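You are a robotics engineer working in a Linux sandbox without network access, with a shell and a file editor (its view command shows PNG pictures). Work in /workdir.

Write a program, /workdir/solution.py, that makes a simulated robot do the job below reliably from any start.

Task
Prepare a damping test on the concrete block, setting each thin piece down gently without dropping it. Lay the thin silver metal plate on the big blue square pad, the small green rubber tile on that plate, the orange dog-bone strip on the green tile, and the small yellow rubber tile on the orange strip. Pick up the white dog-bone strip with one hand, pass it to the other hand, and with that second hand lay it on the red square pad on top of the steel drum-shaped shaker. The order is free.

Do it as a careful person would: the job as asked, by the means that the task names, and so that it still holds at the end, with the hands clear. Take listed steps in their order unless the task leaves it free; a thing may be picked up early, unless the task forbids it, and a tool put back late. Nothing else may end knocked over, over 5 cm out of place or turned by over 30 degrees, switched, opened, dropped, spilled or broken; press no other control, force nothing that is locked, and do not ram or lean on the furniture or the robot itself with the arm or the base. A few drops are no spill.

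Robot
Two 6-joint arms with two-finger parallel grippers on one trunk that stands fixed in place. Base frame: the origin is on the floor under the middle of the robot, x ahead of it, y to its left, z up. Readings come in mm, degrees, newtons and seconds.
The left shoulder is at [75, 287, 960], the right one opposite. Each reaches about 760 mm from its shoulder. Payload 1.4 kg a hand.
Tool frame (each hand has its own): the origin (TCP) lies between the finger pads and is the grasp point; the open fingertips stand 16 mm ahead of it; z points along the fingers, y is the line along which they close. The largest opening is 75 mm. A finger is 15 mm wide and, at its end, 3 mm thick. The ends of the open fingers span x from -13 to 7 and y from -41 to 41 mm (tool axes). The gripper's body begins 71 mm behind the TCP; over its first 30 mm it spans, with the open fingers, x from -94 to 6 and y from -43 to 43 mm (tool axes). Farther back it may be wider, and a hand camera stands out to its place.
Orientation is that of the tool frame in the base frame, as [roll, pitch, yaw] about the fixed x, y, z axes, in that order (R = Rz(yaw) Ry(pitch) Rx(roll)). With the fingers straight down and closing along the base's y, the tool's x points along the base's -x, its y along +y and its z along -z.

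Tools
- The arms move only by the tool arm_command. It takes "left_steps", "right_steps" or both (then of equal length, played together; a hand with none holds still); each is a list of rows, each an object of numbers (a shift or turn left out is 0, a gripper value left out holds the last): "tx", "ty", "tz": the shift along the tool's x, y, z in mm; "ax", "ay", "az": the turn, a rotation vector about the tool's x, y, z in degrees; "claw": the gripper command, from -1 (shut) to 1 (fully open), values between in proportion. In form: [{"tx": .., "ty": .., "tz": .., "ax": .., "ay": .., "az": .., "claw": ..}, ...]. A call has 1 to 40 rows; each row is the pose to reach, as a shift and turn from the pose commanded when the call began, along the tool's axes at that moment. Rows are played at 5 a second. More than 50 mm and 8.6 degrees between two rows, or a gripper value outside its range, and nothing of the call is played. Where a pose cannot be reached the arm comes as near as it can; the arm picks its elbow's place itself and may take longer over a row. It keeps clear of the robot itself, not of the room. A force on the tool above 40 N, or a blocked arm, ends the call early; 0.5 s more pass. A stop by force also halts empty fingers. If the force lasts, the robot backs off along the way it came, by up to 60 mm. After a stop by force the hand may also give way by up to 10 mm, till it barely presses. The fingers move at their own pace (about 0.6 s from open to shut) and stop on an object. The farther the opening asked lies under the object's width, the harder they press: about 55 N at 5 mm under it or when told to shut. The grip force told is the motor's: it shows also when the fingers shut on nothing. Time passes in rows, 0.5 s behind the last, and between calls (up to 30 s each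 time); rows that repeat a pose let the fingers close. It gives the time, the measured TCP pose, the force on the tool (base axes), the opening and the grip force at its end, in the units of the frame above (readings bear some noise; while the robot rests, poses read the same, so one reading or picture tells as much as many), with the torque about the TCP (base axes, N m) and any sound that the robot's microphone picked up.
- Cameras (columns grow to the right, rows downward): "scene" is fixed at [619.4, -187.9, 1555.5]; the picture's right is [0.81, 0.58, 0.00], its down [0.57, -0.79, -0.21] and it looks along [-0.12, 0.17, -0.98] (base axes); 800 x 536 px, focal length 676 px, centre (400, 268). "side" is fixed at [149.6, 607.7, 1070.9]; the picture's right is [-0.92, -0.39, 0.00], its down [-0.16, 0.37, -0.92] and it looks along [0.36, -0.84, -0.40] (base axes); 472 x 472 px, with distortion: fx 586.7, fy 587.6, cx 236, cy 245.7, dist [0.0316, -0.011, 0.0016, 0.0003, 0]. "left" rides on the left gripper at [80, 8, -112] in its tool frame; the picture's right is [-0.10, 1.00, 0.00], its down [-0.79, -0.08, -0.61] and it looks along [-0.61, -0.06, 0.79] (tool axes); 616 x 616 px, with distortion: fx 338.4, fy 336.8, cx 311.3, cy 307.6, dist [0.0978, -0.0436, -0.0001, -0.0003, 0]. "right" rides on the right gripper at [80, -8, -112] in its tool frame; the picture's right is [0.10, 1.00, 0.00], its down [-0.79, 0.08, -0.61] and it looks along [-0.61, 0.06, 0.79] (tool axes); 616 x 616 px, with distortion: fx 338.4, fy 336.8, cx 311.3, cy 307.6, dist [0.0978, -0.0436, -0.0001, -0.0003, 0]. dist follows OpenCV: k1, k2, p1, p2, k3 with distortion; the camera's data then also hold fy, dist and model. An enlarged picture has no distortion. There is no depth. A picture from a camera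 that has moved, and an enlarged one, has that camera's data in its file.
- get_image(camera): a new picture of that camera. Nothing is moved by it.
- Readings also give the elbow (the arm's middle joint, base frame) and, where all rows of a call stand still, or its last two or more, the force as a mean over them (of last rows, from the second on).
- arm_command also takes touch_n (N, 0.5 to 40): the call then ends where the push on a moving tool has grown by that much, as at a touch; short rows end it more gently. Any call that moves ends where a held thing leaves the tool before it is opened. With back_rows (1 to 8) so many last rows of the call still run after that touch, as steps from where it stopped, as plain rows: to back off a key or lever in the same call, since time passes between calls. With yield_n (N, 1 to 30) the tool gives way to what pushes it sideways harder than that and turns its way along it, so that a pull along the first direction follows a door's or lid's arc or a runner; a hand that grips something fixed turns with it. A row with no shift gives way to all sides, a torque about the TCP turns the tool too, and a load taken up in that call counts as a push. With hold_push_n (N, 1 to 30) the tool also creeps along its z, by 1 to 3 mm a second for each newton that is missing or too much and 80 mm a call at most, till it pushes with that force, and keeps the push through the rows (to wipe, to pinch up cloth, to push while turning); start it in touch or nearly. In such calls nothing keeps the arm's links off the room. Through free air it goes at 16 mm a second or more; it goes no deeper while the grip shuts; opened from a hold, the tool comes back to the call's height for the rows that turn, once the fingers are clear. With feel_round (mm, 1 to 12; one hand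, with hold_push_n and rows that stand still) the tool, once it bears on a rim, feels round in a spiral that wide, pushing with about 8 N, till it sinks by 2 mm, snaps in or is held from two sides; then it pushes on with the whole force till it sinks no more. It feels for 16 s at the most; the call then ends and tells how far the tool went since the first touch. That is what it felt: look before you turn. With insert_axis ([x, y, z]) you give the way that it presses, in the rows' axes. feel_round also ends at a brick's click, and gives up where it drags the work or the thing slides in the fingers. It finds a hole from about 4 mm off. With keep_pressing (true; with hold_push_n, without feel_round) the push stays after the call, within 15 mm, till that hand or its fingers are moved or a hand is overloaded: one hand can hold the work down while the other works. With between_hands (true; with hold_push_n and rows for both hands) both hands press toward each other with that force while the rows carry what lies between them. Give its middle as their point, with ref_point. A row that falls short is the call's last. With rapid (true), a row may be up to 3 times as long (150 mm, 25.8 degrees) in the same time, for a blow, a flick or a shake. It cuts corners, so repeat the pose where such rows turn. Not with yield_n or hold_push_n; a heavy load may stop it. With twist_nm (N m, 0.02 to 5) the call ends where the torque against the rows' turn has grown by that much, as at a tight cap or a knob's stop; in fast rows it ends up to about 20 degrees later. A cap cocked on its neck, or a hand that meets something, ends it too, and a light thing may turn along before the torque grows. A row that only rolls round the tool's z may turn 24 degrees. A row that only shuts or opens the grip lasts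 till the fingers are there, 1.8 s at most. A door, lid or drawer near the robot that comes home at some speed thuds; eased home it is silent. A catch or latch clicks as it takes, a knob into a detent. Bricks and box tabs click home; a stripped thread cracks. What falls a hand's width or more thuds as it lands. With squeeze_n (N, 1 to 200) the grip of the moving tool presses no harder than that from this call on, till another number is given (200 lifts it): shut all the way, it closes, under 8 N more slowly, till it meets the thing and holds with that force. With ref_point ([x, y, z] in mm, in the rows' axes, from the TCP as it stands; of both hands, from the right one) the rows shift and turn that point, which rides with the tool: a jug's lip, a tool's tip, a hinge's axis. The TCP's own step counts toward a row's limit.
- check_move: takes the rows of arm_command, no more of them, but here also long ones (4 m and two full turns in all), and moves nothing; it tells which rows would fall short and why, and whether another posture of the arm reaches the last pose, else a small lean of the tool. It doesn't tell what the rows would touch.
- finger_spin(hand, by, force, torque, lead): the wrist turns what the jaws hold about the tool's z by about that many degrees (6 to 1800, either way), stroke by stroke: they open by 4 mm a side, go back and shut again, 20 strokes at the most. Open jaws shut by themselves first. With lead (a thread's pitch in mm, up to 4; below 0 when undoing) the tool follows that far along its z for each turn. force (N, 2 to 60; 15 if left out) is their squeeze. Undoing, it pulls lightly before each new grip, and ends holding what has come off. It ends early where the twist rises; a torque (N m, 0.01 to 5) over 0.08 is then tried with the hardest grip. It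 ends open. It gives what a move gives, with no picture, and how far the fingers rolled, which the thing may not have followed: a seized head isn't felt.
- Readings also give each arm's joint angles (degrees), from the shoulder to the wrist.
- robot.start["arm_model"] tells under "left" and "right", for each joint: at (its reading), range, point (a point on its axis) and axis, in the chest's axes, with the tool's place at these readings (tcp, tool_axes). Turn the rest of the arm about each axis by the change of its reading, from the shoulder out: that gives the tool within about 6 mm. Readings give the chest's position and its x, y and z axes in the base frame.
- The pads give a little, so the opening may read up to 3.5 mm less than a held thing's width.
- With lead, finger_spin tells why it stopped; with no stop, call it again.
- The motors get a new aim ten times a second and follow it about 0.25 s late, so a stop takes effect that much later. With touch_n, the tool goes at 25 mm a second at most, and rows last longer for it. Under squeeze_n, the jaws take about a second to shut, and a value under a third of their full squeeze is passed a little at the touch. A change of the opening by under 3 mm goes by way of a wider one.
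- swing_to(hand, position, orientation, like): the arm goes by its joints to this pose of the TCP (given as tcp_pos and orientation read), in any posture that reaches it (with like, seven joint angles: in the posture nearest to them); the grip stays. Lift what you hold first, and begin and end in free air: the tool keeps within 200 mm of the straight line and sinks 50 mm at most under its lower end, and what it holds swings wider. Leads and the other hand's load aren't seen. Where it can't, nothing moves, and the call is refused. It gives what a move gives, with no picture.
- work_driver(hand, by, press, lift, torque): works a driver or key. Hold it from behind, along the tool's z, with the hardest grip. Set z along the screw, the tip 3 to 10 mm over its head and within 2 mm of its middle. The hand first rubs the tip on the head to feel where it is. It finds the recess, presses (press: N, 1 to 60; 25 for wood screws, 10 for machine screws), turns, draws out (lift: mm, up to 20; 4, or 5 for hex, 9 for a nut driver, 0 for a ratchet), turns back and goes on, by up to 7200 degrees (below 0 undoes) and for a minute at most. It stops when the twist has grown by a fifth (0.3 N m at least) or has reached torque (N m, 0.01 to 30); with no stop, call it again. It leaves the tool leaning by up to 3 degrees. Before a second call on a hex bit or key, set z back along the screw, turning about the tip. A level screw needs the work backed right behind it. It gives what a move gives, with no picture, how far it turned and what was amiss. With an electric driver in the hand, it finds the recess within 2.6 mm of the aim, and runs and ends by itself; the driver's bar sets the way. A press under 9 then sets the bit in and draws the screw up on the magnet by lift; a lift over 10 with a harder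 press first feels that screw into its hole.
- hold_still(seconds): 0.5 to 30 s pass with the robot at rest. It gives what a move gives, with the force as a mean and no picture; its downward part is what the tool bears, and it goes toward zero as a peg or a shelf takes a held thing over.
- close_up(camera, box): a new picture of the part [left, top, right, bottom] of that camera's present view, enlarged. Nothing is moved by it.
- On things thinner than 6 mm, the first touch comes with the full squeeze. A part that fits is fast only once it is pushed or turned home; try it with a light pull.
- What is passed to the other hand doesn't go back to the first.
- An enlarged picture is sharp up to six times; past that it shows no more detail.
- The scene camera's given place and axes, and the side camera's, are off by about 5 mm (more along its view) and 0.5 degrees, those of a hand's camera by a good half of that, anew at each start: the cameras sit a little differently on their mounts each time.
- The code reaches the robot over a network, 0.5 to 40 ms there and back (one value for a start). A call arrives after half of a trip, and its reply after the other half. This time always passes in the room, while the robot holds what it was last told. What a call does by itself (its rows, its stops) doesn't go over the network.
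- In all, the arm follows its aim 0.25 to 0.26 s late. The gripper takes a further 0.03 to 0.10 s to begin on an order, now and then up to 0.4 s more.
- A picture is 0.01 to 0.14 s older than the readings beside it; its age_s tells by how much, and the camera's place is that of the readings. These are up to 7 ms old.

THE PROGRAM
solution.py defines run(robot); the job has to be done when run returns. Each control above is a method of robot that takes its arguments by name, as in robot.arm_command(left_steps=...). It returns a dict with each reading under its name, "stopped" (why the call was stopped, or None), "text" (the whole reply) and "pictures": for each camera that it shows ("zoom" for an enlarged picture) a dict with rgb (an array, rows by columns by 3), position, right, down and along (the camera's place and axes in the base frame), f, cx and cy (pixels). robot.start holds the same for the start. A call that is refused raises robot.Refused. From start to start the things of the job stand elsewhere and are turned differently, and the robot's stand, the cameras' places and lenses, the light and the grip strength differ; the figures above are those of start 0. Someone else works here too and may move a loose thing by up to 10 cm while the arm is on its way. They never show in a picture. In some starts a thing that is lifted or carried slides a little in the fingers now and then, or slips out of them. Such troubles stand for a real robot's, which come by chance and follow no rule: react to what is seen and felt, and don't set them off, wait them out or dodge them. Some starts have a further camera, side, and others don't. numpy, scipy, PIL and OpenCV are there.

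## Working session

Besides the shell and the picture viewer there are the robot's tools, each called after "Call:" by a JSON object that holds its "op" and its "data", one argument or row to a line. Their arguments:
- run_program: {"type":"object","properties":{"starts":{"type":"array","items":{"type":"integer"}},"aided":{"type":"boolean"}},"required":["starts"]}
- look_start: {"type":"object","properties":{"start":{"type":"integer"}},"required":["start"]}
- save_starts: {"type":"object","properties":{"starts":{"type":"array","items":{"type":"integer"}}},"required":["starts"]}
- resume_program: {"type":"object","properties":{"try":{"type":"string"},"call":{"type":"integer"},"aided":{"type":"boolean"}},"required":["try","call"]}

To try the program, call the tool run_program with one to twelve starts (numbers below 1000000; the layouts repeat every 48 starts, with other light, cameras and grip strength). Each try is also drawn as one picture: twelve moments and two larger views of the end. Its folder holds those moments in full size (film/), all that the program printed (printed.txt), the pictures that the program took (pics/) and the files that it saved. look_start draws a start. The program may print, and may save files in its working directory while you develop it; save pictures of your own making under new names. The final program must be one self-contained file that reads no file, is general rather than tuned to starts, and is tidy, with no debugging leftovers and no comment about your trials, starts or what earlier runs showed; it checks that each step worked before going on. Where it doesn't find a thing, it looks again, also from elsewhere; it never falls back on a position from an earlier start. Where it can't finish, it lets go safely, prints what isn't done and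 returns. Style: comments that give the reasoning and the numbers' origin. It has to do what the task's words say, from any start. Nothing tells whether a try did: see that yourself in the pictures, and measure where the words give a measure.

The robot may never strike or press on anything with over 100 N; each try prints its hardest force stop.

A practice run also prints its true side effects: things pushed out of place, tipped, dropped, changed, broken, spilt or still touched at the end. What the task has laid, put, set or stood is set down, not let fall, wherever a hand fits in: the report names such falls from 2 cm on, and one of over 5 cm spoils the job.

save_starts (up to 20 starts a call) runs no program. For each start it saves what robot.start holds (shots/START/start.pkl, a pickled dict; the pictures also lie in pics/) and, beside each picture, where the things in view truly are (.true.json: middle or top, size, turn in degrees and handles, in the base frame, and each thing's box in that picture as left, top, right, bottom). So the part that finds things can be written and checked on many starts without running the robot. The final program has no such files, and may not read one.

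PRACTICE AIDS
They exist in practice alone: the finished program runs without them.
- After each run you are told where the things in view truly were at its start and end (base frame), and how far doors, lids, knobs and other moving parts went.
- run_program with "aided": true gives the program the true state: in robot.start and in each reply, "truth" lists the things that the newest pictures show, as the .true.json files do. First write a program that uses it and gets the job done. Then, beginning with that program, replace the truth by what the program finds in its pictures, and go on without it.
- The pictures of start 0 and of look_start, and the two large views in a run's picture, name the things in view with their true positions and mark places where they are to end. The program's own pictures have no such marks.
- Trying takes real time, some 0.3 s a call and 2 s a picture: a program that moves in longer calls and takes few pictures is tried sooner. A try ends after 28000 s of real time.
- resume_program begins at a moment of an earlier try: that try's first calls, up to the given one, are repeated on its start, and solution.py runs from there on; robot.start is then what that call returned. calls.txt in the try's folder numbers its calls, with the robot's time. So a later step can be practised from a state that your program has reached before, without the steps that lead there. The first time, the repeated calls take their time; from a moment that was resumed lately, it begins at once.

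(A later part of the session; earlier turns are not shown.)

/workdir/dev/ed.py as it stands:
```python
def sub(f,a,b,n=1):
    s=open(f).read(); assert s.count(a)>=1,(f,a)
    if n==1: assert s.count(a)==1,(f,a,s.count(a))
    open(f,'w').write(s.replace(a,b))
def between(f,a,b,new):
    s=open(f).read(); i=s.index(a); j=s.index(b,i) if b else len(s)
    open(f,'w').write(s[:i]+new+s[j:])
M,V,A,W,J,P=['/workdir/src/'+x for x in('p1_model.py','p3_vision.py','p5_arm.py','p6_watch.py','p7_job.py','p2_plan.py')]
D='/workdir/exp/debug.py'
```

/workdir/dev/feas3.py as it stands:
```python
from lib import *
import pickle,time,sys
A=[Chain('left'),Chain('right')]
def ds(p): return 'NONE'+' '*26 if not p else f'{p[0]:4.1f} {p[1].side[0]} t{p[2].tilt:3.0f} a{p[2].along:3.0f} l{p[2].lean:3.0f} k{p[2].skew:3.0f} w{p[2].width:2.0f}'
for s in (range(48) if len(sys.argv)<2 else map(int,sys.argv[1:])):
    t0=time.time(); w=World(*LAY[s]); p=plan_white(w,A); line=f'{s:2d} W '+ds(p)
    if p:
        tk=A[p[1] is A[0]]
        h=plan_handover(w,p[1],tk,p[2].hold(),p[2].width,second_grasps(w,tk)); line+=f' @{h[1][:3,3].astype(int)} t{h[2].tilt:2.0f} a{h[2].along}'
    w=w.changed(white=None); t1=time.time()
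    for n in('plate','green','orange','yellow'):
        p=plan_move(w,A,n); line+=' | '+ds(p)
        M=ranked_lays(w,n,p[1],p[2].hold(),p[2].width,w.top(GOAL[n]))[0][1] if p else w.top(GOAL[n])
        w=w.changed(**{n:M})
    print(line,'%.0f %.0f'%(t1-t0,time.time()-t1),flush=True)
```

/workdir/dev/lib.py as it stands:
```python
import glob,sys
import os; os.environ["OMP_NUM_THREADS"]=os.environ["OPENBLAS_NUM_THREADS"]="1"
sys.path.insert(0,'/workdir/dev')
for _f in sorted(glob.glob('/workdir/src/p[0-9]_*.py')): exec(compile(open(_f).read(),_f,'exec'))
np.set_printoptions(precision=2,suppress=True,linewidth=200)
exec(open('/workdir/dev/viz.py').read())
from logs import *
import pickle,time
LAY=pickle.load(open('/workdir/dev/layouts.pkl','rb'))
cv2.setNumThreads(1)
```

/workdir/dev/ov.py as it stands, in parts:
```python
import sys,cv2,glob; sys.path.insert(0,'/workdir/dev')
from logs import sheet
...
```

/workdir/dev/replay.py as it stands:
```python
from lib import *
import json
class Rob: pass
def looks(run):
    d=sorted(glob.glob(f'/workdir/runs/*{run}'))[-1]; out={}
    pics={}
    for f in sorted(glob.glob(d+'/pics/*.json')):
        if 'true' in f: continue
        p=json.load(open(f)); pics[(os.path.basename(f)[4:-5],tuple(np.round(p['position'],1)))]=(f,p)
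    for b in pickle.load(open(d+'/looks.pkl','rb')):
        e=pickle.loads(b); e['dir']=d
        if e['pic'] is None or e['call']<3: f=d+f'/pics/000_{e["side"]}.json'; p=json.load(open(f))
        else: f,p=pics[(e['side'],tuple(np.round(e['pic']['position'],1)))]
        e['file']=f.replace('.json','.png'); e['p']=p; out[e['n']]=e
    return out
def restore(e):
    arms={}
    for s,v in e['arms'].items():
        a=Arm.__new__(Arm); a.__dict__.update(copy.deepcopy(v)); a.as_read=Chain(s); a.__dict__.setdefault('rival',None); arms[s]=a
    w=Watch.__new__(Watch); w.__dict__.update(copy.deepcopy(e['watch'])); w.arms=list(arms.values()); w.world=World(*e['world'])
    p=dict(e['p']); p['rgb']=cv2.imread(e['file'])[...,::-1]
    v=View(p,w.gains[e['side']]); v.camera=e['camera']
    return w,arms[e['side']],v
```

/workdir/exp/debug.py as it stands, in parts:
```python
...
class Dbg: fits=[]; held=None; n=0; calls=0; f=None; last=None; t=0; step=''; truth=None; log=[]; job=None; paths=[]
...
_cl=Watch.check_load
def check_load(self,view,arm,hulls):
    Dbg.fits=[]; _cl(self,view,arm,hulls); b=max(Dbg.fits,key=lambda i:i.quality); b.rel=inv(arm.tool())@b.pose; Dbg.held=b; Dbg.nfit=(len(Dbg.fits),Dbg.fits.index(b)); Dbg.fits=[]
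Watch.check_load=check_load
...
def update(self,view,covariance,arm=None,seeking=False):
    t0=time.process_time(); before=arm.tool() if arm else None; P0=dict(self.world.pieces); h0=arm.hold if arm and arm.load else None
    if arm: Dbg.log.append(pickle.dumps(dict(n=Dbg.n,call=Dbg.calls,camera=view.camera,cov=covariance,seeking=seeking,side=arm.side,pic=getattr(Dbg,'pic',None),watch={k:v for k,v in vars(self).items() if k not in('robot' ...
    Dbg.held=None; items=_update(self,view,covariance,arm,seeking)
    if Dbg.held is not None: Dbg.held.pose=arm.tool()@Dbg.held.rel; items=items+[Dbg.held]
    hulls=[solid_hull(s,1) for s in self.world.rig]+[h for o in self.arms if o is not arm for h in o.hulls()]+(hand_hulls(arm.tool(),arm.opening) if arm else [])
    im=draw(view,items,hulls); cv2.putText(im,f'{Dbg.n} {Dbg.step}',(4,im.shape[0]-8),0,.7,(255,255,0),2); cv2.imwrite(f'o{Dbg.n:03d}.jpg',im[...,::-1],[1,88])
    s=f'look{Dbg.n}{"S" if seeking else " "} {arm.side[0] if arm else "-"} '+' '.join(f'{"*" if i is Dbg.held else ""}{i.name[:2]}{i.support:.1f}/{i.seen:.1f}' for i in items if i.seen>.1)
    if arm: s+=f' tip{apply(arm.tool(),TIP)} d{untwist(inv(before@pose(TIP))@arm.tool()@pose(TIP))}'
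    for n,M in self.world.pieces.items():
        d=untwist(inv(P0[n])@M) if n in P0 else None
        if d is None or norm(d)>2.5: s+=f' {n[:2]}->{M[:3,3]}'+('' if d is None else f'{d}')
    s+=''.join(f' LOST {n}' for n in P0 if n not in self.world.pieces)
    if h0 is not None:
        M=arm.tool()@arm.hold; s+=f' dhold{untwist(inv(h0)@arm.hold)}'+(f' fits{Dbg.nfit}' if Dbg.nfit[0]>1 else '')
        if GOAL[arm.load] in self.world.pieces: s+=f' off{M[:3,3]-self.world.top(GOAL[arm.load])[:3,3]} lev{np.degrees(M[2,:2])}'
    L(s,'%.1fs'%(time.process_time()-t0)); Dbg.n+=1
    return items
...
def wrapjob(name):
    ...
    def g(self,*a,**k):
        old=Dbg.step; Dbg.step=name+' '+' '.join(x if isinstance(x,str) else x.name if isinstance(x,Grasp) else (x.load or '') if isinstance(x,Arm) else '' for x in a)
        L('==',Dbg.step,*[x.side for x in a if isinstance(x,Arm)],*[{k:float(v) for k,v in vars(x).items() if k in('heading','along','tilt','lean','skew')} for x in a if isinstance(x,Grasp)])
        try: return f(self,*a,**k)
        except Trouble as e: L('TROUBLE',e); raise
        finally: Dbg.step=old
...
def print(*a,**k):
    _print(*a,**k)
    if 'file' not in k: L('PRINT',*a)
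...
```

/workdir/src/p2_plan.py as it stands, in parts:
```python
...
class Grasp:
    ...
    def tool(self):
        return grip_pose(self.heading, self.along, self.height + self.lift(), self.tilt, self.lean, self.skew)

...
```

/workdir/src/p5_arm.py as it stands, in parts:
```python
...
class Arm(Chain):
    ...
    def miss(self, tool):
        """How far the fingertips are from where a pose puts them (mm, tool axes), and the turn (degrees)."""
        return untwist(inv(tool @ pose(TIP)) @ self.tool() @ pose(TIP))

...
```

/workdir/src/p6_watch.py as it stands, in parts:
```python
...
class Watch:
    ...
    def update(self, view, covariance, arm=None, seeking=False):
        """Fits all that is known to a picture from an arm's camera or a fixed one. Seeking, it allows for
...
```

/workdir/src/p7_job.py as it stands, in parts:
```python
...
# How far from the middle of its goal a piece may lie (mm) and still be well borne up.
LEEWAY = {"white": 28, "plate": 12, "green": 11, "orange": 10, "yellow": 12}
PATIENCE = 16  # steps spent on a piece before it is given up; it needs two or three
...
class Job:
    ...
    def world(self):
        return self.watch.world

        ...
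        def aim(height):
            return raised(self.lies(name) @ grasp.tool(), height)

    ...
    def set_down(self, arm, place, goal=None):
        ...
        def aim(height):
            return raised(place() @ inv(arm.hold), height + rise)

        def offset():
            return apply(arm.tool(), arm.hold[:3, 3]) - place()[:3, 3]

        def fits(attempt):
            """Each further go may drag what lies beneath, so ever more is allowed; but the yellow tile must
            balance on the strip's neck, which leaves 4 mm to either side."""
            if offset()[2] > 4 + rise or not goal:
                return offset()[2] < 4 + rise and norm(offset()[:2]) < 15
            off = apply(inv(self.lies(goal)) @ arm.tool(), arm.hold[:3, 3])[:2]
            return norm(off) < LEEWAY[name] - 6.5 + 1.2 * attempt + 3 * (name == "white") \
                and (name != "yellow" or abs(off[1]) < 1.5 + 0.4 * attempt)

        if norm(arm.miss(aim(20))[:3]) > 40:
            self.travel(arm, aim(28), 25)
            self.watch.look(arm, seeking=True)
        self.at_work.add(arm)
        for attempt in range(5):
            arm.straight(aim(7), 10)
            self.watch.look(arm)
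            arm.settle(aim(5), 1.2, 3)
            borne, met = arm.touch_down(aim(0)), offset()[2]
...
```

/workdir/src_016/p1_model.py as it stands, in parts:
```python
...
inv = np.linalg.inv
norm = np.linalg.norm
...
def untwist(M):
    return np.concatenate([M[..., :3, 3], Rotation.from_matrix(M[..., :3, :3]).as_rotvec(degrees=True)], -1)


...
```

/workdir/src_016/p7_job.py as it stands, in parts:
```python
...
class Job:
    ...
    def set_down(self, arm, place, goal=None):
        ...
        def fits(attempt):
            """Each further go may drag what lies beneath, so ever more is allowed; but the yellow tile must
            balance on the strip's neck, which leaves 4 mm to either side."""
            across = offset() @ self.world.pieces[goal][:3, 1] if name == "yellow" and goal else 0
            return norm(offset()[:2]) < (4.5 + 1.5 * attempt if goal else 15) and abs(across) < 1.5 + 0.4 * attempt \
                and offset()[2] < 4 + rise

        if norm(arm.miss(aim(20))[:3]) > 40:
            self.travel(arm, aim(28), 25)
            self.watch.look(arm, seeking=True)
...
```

```bash
cd /workdir && cat > /tmp/e.py <<'EOF'
import sys; sys.path.insert(0,'/workdir/dev')
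from ed import *
between(J,'''            if offset()[2] > 4 + rise or not goal:''','''        if norm(arm.miss(aim(20))''','''            across = offset() @ self.world.pieces[goal][:3, 1] if name == "yellow" and goal else 0
            allowed = 15 if not goal else 8 if name == "white" else 4.5
            return norm(offset()[:2]) < allowed + 1.5 * attempt and abs(across) < 1.5 + 0.4 * attempt \\
                and offset()[2] < 4 + rise

''')
sub(J,'LEEWAY = {"white": 28,','LEEWAY = {"white": 30,')
sub(D,'''        M=arm.tool()@arm.hold; s+=''','''        if arm.rival: s+=f' RIVAL{untwist(inv(arm.hold)@arm.rival[0])}'
        M=arm.tool()@arm.hold; s+=''')
sub(D,"'heading','along','tilt','lean','skew')","'heading','along','tilt','lean','skew','opening')")
sub(D,'''Dbg.fits=[]; _cl(self,view,arm,hulls); b=max(Dbg.fits,key=lambda i:i.quality);''','''Dbg.fits=[]; _cl(self,view,arm,hulls); b=min(Dbg.fits,key=lambda i:norm(untwist(inv(i.pose)@arm.tool()@arm.hold)));''')
EOF
python3 /tmp/e.py; cd dev; python3 rp.py 3 300 1 016_start45:45,49,52 016_start41:44 016_start34:4 2>&1 | cut -c1-200;  cat > tmp_t.py <<'EOF'
from replay import *
for r,n in (('016_start45',45),('016_start45',49),('016_start45',52),('016_start41',44),('016_start34',4),('016_start38',46)):
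    e=looks(r)[n]; w,arm,v=restore(e); w.update(v,e['cov'],arm,e['seeking']); print(r,n,w.refuted,w.confirmed)
EOF
python3 tmp_t.py; (python3 feas3.py $(seq 0 2 47) > /tmp/a.txt & python3 feas3.py $(seq 1 2 47) > /tmp/b.txt; wait); sort -n /tmp/a.txt /tmp/b.txt
```

```text
016_start45:45  bl0.6/0.2 ye0.1/0.4 pl0.6/0.4 gr0.7/0.4 or1.0/0.7 d[-0.2  0.3  0.1  0.   0.  -0. ] 0.5s
016_start45:49  bl0.5/0.2 ye0.0/0.4 pl0.5/0.3 gr1.0/0.7 or1.0/0.8 d[ 0.8  0.6  0.4 -0.   0.   0.1] 0.5s
016_start45:52  bl1.0/0.1 ye0.0/0.4 gr0.6/0.3 or0.9/0.7 d[-0.1  1.9  1.2 -0.2  0.   0.2] 0.4s
016_start41:44  bl0.6/0.2 ye0.0/0.4 pl0.5/0.2 gr0.8/0.3 or0.9/0.9 d[ 0.6  0.5  0.1  0.  -0.1 -0.1] 0.5s
016_start34:4  gr1.0/1.0 ye0.9/0.5 or0.6/0.5 wh0.2/0.9 d[ 0.6  0.3 -0.6 -0.   0.1  0.1] 0.4s
016_start45 45 set() {'green', 'plate', 'blue', 'orange'}
016_start45 49 set() {'green', 'plate', 'blue', 'orange'}
016_start45 52 set() {'green', 'orange'}
016_start41 44 set() {'green', 'plate', 'blue', 'orange'}
016_start34 4 {'white'} {'yellow', 'green', 'orange'}
016_start38 46 {'orange'} {'green', 'blue'}
 0 W  0.9 l t 35 a-47 l  0 k  0 w24 @[490  60 625] t35 a-54 |  0.8 r t 30 a  0 l  0 k  0 w30 |  1.0 l t 20 a  0 l  0 k  0 w44 |  0.8 l t 35 a-16 l -8 k  0 w 8 |  0.6 l t 55 a  0 l  0 k  0 w44 5 2
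 1 W  0.9 l t 35 a-47 l  0 k  0 w24 @[430  30 625] t35 a-54 |  0.8 r t 30 a  0 l  0 k  0 w30 |  1.0 l t 15 a  0 l  0 k  0 w44 |  1.0 l t 20 a-47 l  0 k  0 w24 |  0.8 l t 50 a -7 l  0 k  0 w44 5 3
 2 W  0.8 l t 30 a-47 l  0 k  0 w24 @[400  60 625] t45 a-54 |  0.8 r t 25 a  0 l  0 k  0 w30 |  1.0 l t 15 a  0 l  0 k  0 w44 |  1.0 l t 15 a-47 l  0 k  0 w24 |  0.8 l t 50 a  0 l  0 k-10 w44 4 3
 3 W  1.0 l t 40 a-47 l  0 k  0 w24 @[430 -60 625] t35 a-48 |  0.8 r t 30 a  0 l  0 k  0 w30 |  1.0 l t 15 a  0 l  0 k  0 w44 |  1.0 l t 15 a-47 l  0 k  0 w24 |  0.8 l t 50 a -7 l  0 k  0 w44 6 2
 4 W  0.6 l t 25 a-47 l  6 k  0 w24 @[400  30 625] t45 a-54 |  1.0 r t  0 a  0 l  0 k  0 w30 |  1.0 l t 15 a  0 l  0 k  0 w44 |  1.0 r t 25 a  8 l  0 k  0 w 8 |  0.6 l t 55 a  0 l  0 k  0 w44 3 4
 5 W  1.0 l t 40 a-47 l  0 k  0 w24 @[430 -30 625] t35 a-48 |  1.0 r t  0 a  0 l  0 k  0 w30 |  1.0 l t 15 a  0 l  0 k  0 w44 |  0.9 l t 20 a -8 l -8 k  0 w 8 |  0.8 l t 50 a  0 l  0 k  0 w44 6 2
 6 W  1.0 l t 40 a-47 l  0 k  0 w24 @[430  30 625] t35 a-48 |  0.8 r t 35 a  0 l  0 k  0 w30 |  1.0 l t 15 a  0 l  0 k  0 w44 |  1.0 l t 15 a-47 l  0 k  0 w24 |  0.8 l t 50 a -7 l  0 k  0 w44 4 2
 7 W  1.0 l t 40 a-47 l  0 k  0 w24 @[430 -60 625] t35 a-48 |  1.0 r t  0 a  0 l  0 k  0 w30 |  1.0 r t 15 a  0 l  0 k  0 w44 |  1.0 l t 25 a-47 l  0 k  0 w24 |  0.6 l t 55 a  0 l  0 k  0 w44 6 2
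 8 W  0.8 l t 30 a-47 l  0 k  0 w24 @[400  30 625] t45 a-54 |  1.0 r t  0 a  0 l  0 k  0 w30 |  1.0 r t 15 a  0 l  0 k  0 w44 |  0.6 l t 25 a 16 l-16 k-10 w 8 |  0.8 l t 50 a  0 l  0 k-10 w44 4 3
 9 W  1.0 l t 40 a-47 l  0 k  0 w24 @[430 -30 625] t35 a-48 |  0.9 r t 20 a  0 l  0 k  0 w30 |  1.0 l t 25 a  0 l  0 k  0 w44 |  1.0 l t 15 a-16 l  0 k  0 w 8 |  0.8 l t 50 a -7 l  0 k  0 w44 5 2
10 W  0.0 l t 25 a-53 l  0 k  0 w24 @[400 240 720] t90 a-54 |  0.9 l t -5 a  0 l  0 k  0 w30 |  1.0 l t 10 a  0 l  0 k  0 w44 |  1.0 l t 15 a 47 l  0 k  0 w24 |  0.7 l t 50 a -7 l  0 k 10 w44 7 2
11 W  0.8 l t 45 a-47 l  0 k-10 w24 @[430   0 625] t30 a-48 |  0.8 r t 35 a  0 l  0 k  0 w30 |  1.0 r t 15 a  0 l  0 k  0 w44 |  1.0 l t 20 a  0 l  0 k  0 w 8 |  0.8 l t 50 a -7 l  0 k  0 w44 3 2
12 W  0.8 l t 30 a-47 l  0 k  0 w24 @[490 150 625] t40 a-54 |  0.9 r t 10 a  0 l  0 k  0 w30 |  1.0 l t 20 a  0 l  0 k  0 w44 |  1.0 l t 15 a-47 l  0 k  0 w24 |  0.8 l t 50 a -7 l  0 k  0 w44 2 2
13 W  0.7 l t 30 a-47 l  0 k  0 w24 @[430  30 625] t65 a-48 |  0.5 r t 30 a -7 l  0 k  0 w60 |  1.0 r t 15 a  0 l  0 k  0 w44 |  0.9 l t 35 a-47 l  0 k  0 w24 |  0.8 r t 50 a -7 l  0 k  0 w44 3 2
14 W  0.8 l t 30 a-47 l  0 k  0 w24 @[400  60 625] t45 a-54 |  0.9 r t 20 a  0 l  0 k  0 w30 |  1.0 l t 15 a  0 l  0 k  0 w44 |  1.0 r t 15 a-47 l  0 k  0 w24 |  0.6 l t 55 a  0 l  0 k  0 w44 5 4
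15 W  0.8 l t 30 a-47 l  0 k  0 w24 @[400  60 625] t45 a-54 |  0.6 r t 40 a  0 l  0 k 10 w30 |  0.9 l t 35 a  0 l  0 k  0 w44 |  0.8 l t 40 a-47 l  0 k-10 w24 |  0.8 l t 50 a  0 l  0 k-10 w44 3 3
16 W  1.0 l t 40 a-47 l  0 k  0 w24 @[430 -30 625] t35 a-48 |  1.0 r t  0 a  0 l  0 k  0 w30 |  1.0 l t 15 a  0 l  0 k  0 w44 |  0.9 l t 35 a 47 l  0 k  0 w24 |  0.8 l t 50 a -7 l  0 k  0 w44 6 2
17 W  0.8 l t 30 a-47 l  0 k  0 w24 @[400  60 625] t45 a-54 |  0.8 r t-20 a  0 l  0 k  0 w30 |  1.0 l t 15 a  0 l  0 k  0 w44 |  1.0 l t 25 a-47 l  0 k  0 w24 |  0.8 l t 50 a  0 l  0 k-10 w44 3 2
18 W  1.0 l t 40 a-47 l  0 k  0 w24 @[370   0 625] t35 a-48 |  0.8 l t-15 a  7 l  0 k  0 w30 |  1.0 r t 15 a  0 l  0 k  0 w44 |  1.0 l t 20 a-47 l  0 k  0 w24 |  0.6 l t 50 a  0 l  0 k 10 w44 4 2
19 W  1.0 l t 40 a-47 l  0 k  0 w24 @[430 -30 625] t35 a-48 |  1.0 r t  0 a  0 l  0 k  0 w30 |  1.0 l t 15 a  0 l  0 k  0 w44 |  1.0 l t 15 a  0 l  0 k  0 w 8 |  0.8 l t 50 a -7 l  0 k  0 w44 5 2
20 W  0.8 l t 30 a-47 l  0 k  0 w24 @[400  30 625] t45 a-54 |  0.5 r t 40 a  0 l  0 k  0 w60 |  1.0 r t 15 a  0 l  0 k  0 w44 |  0.9 l t 35 a-47 l  0 k  0 w24 |  0.8 l t 50 a  0 l  0 k-10 w44 4 3
21 W  1.0 l t 40 a-47 l  0 k  0 w24 @[430 -30 625] t35 a-48 |  0.6 r t -5 a  0 l  0 k  0 w60 |  1.0 r t 15 a  0 l  0 k  0 w44 |  0.9 r t 40 a  8 l  0 k  0 w 8 |  0.8 r t 50 a  0 l  0 k-10 w44 6 2
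22 W  1.0 l t 40 a-47 l  0 k  0 w24 @[370  60 625] t35 a-48 |  0.9 r t 15 a  0 l  0 k  0 w30 |  1.0 r t 15 a  0 l  0 k  0 w44 |  1.0 l t 15 a 16 l  0 k  0 w 8 |  0.8 l t 50 a  0 l  0 k-10 w44 6 5
23 W  0.9 l t 30 a-47 l  0 k  0 w24 @[490  60 625] t40 a-54 |  0.8 r t 25 a  0 l  0 k  0 w30 |  1.0 l t 15 a  0 l  0 k  0 w44 |  1.0 l t 25 a-47 l  0 k  0 w24 |  0.8 l t 50 a -7 l  0 k  0 w44 3 2
24 W  1.0 l t 40 a-47 l  0 k  0 w24 @[430 -30 625] t35 a-48 |  0.8 r t 35 a  0 l  0 k  0 w30 |  1.0 l t 15 a  0 l  0 k  0 w44 |  0.8 l t 40 a-16 l  0 k-10 w 8 |  0.8 l t 50 a -7 l  0 k  0 w44 7 3
25 W  1.0 l t 40 a-47 l  0 k  0 w24 @[370   0 625] t35 a-48 |  0.9 r t 10 a  0 l  0 k  0 w30 |  1.0 l t 15 a  0 l  0 k  0 w44 |  1.0 l t 15 a-47 l  0 k  0 w24 |  0.8 l t 50 a  0 l  0 k-10 w44 4 2
26 W  0.8 l t 30 a-47 l  0 k  0 w24 @[400  30 625] t45 a-54 |  0.9 r t 15 a  0 l  0 k  0 w30 |  1.0 r t 15 a  0 l  0 k  0 w44 |  1.0 r t 15 a-47 l  0 k  0 w24 |  0.8 r t 50 a -7 l  0 k  0 w44 4 2
27 W  1.0 l t 40 a-47 l  0 k  0 w24 @[430 -30 625] t35 a-48 |  0.4 r t 45 a  0 l  0 k  0 w60 |  1.0 r t 15 a  0 l  0 k  0 w44 |  1.0 l t 15 a-47 l  0 k  0 w24 |  0.8 l t 50 a  0 l  0 k-10 w44 5 2
28 W  1.0 l t 40 a-47 l  0 k  0 w24 @[430 -60 625] t35 a-48 |  0.8 r t 30 a  0 l  0 k  0 w30 |  1.0 r t 15 a  0 l  0 k  0 w44 |  1.0 l t 30 a-47 l  0 k  0 w24 |  0.8 l t 50 a -7 l  0 k  0 w44 4 2
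29 W  1.0 l t 40 a-47 l  0 k  0 w24 @[430  30 625] t35 a-48 |  1.0 r t  0 a  0 l  0 k  0 w30 |  1.0 l t 15 a  0 l  0 k  0 w44 |  0.9 l t 15 a -8 l -8 k  0 w 8 |  0.6 l t 55 a  0 l  0 k  0 w44 5 2
30 W  1.0 l t 40 a-47 l  0 k  0 w24 @[370  60 625] t35 a-48 |  0.9 r t 10 a  0 l  0 k  0 w30 |  1.0 l t 15 a  0 l  0 k  0 w44 |  1.0 l t 15 a-47 l  0 k  0 w24 |  0.8 l t 45 a -7 l  0 k-10 w44 5 3
31 W  0.7 l t 30 a-47 l  0 k  0 w24 @[430  30 625] t65 a-48 |  0.8 r t 25 a  0 l  0 k  0 w30 |  1.0 r t 20 a  0 l  0 k  0 w44 |  0.8 l t 20 a -8 l-16 k  0 w 8 |  0.8 r t 50 a -7 l  0 k  0 w44 2 2
32 W  1.0 l t 40 a-47 l  0 k  0 w24 @[430 -30 625] t35 a-48 |  0.9 r t-10 a  0 l  0 k  0 w30 |  1.0 l t 15 a  0 l  0 k  0 w44 |  0.9 l t 15 a -8 l -8 k  0 w 8 |  0.8 l t 50 a -7 l  0 k  0 w44 6 2
33 W  1.0 l t 40 a-47 l  0 k  0 w24 @[430  30 625] t35 a-48 |  0.8 r t 25 a  0 l  0 k  0 w30 |  1.0 r t 15 a  0 l  0 k  0 w44 |  1.0 l t 15 a -8 l  0 k  0 w 8 |  0.8 l t 50 a -7 l  0 k  0 w44 4 3
34 W  1.0 l t 40 a-47 l  0 k  0 w24 @[430 -30 625] t35 a-48 |  0.9 r t 10 a  0 l  0 k  0 w30 |  1.0 l t 15 a  0 l  0 k  0 w44 |  0.6 l t 40 a-16 l 16 k 10 w 8 |  0.8 l t 45 a -7 l  0 k-10 w44 5 1
35 W  1.0 l t 40 a-47 l  0 k  0 w24 @[430 -30 625] t35 a-48 |  1.0 r t  0 a  0 l  0 k  0 w30 |  1.0 l t 15 a  0 l  0 k  0 w44 |  1.0 l t 15 a-47 l  0 k  0 w24 |  0.8 l t 50 a  0 l  0 k-10 w44 4 2
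36 W  1.0 l t 40 a-47 l  0 k  0 w24 @[430  30 625] t35 a-48 |  0.9 r t 10 a  0 l  0 k  0 w30 |  1.0 l t 25 a  0 l  0 k  0 w44 |  0.9 l t 20 a  0 l -8 k  0 w 8 |  0.8 l t 50 a -7 l  0 k  0 w44 6 4
37 W  0.8 l t 30 a-47 l  0 k  0 w24 @[400  60 625] t45 a-54 |  0.9 r t 20 a  0 l  0 k  0 w30 |  1.0 r t 15 a  0 l  0 k  0 w44 |  0.8 l t 15 a 16 l 16 k  0 w 8 |  0.8 l t 50 a  0 l  0 k-10 w44 3 3
38 W  0.1 l t 60 a-47 l -6 k 10 w24 @[ 460 -180  625] t20 a-48 |  1.0 r t  0 a  0 l  0 k  0 w30 |  1.0 r t 15 a  0 l  0 k  0 w44 |  1.0 r t 15 a-47 l  0 k  0 w24 |  0.7 r t 50 a  0 l  0 k-10 w44 7 2
39 W  0.8 l t 30 a-47 l  0 k  0 w24 @[400  60 625] t45 a-54 |  0.9 r t  5 a  0 l  0 k  0 w30 |  1.0 r t 15 a  0 l  0 k  0 w44 |  0.8 l t 20 a -8 l-16 k  0 w 8 |  0.8 l t 50 a  0 l  0 k-10 w44 5 4
40 W  0.8 l t 30 a-47 l  0 k  0 w24 @[400  30 625] t45 a-54 |  0.9 r t 20 a  0 l  0 k  0 w30 |  1.0 l t 15 a  0 l  0 k  0 w44 |  0.8 l t 20 a -8 l-16 k  0 w 8 |  0.8 l t 50 a  0 l  0 k-10 w44 5 4
41 W  1.0 l t 40 a-47 l  0 k  0 w24 @[430 -30 625] t35 a-48 |  1.0 r t  0 a  0 l  0 k  0 w30 |  1.0 l t 15 a  0 l  0 k  0 w44 |  0.9 l t 45 a-16 l  0 k  0 w 8 |  0.6 l t 55 a  0 l  0 k  0 w44 7 2
42 W  0.8 l t 30 a-47 l  0 k  0 w24 @[400  60 625] t45 a-54 |  1.0 r t  0 a  0 l  0 k  0 w30 |  1.0 r t 15 a  0 l  0 k  0 w44 |  1.0 r t 25 a-47 l  0 k  0 w24 |  0.7 r t 50 a  0 l  0 k  0 w44 5 4
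43 W  0.3 l t 30 a  0 l -8 k  0 w 8 @[460  90 625] t70 a-48 |  0.9 r t -5 a  0 l  0 k  0 w30 |  1.0 l t 15 a  0 l  0 k  0 w44 |  0.8 l t 40 a-47 l  0 k-10 w24 |  0.6 l t 55 a  0 l  0 k  0 w44 16 2
44 W  0.8 l t 30 a-47 l  0 k  0 w24 @[400  60 625] t45 a-54 |  0.7 r t 35 a  0 l  0 k 10 w30 |  1.0 r t 15 a  0 l  0 k  0 w44 |  0.8 l t 35 a-47 l  0 k 10 w24 |  0.8 l t 50 a  0 l  0 k-10 w44 5 3
45 W  0.8 l t 30 a-47 l  0 k  0 w24 @[400  30 625] t45 a-54 |  0.8 r t-10 a  0 l  0 k 10 w30 |  1.0 r t 15 a  0 l  0 k  0 w44 |  0.8 l t 15 a 16 l 16 k  0 w 8 |  0.8 l t 50 a  0 l  0 k-10 w44 5 4
46 W  0.7 l t 30 a-47 l  0 k  0 w24 @[460   0 625] t65 a-48 |  0.4 r t 45 a  0 l  0 k  0 w60 |  1.0 l t 15 a  0 l  0 k  0 w44 |  0.9 l t 40 a 47 l  0 k  0 w24 |  0.6 r t 55 a -7 l  0 k 10 w44 2 2
47 W  1.0 l t 40 a-47 l  0 k  0 w24 @[370  60 625] t35 a-48 |  0.8 r t 35 a  0 l  0 k  0 w30 |  1.0 l t 15 a  0 l  0 k  0 w44 |  1.0 l t 15 a-16 l  0 k  0 w 8 |  0.5 l t 50 a  0 l  0 k 10 w44 6 3
```

```bash
cd /workdir && grep -c "rival" src/p5_arm.py src/p6_watch.py src/p7_job.py && sed -i "s/m=re.search(r\"== pick/m=re.search(r\"== pick/" dev/grips.py && python3 dev/mk.py exp/debug.py && python3 -m py_compile solution.py && wc -l solution.py
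```

```text
src/p5_arm.py:2
src/p6_watch.py:4
src/p7_job.py:1
2097 solution.py
```

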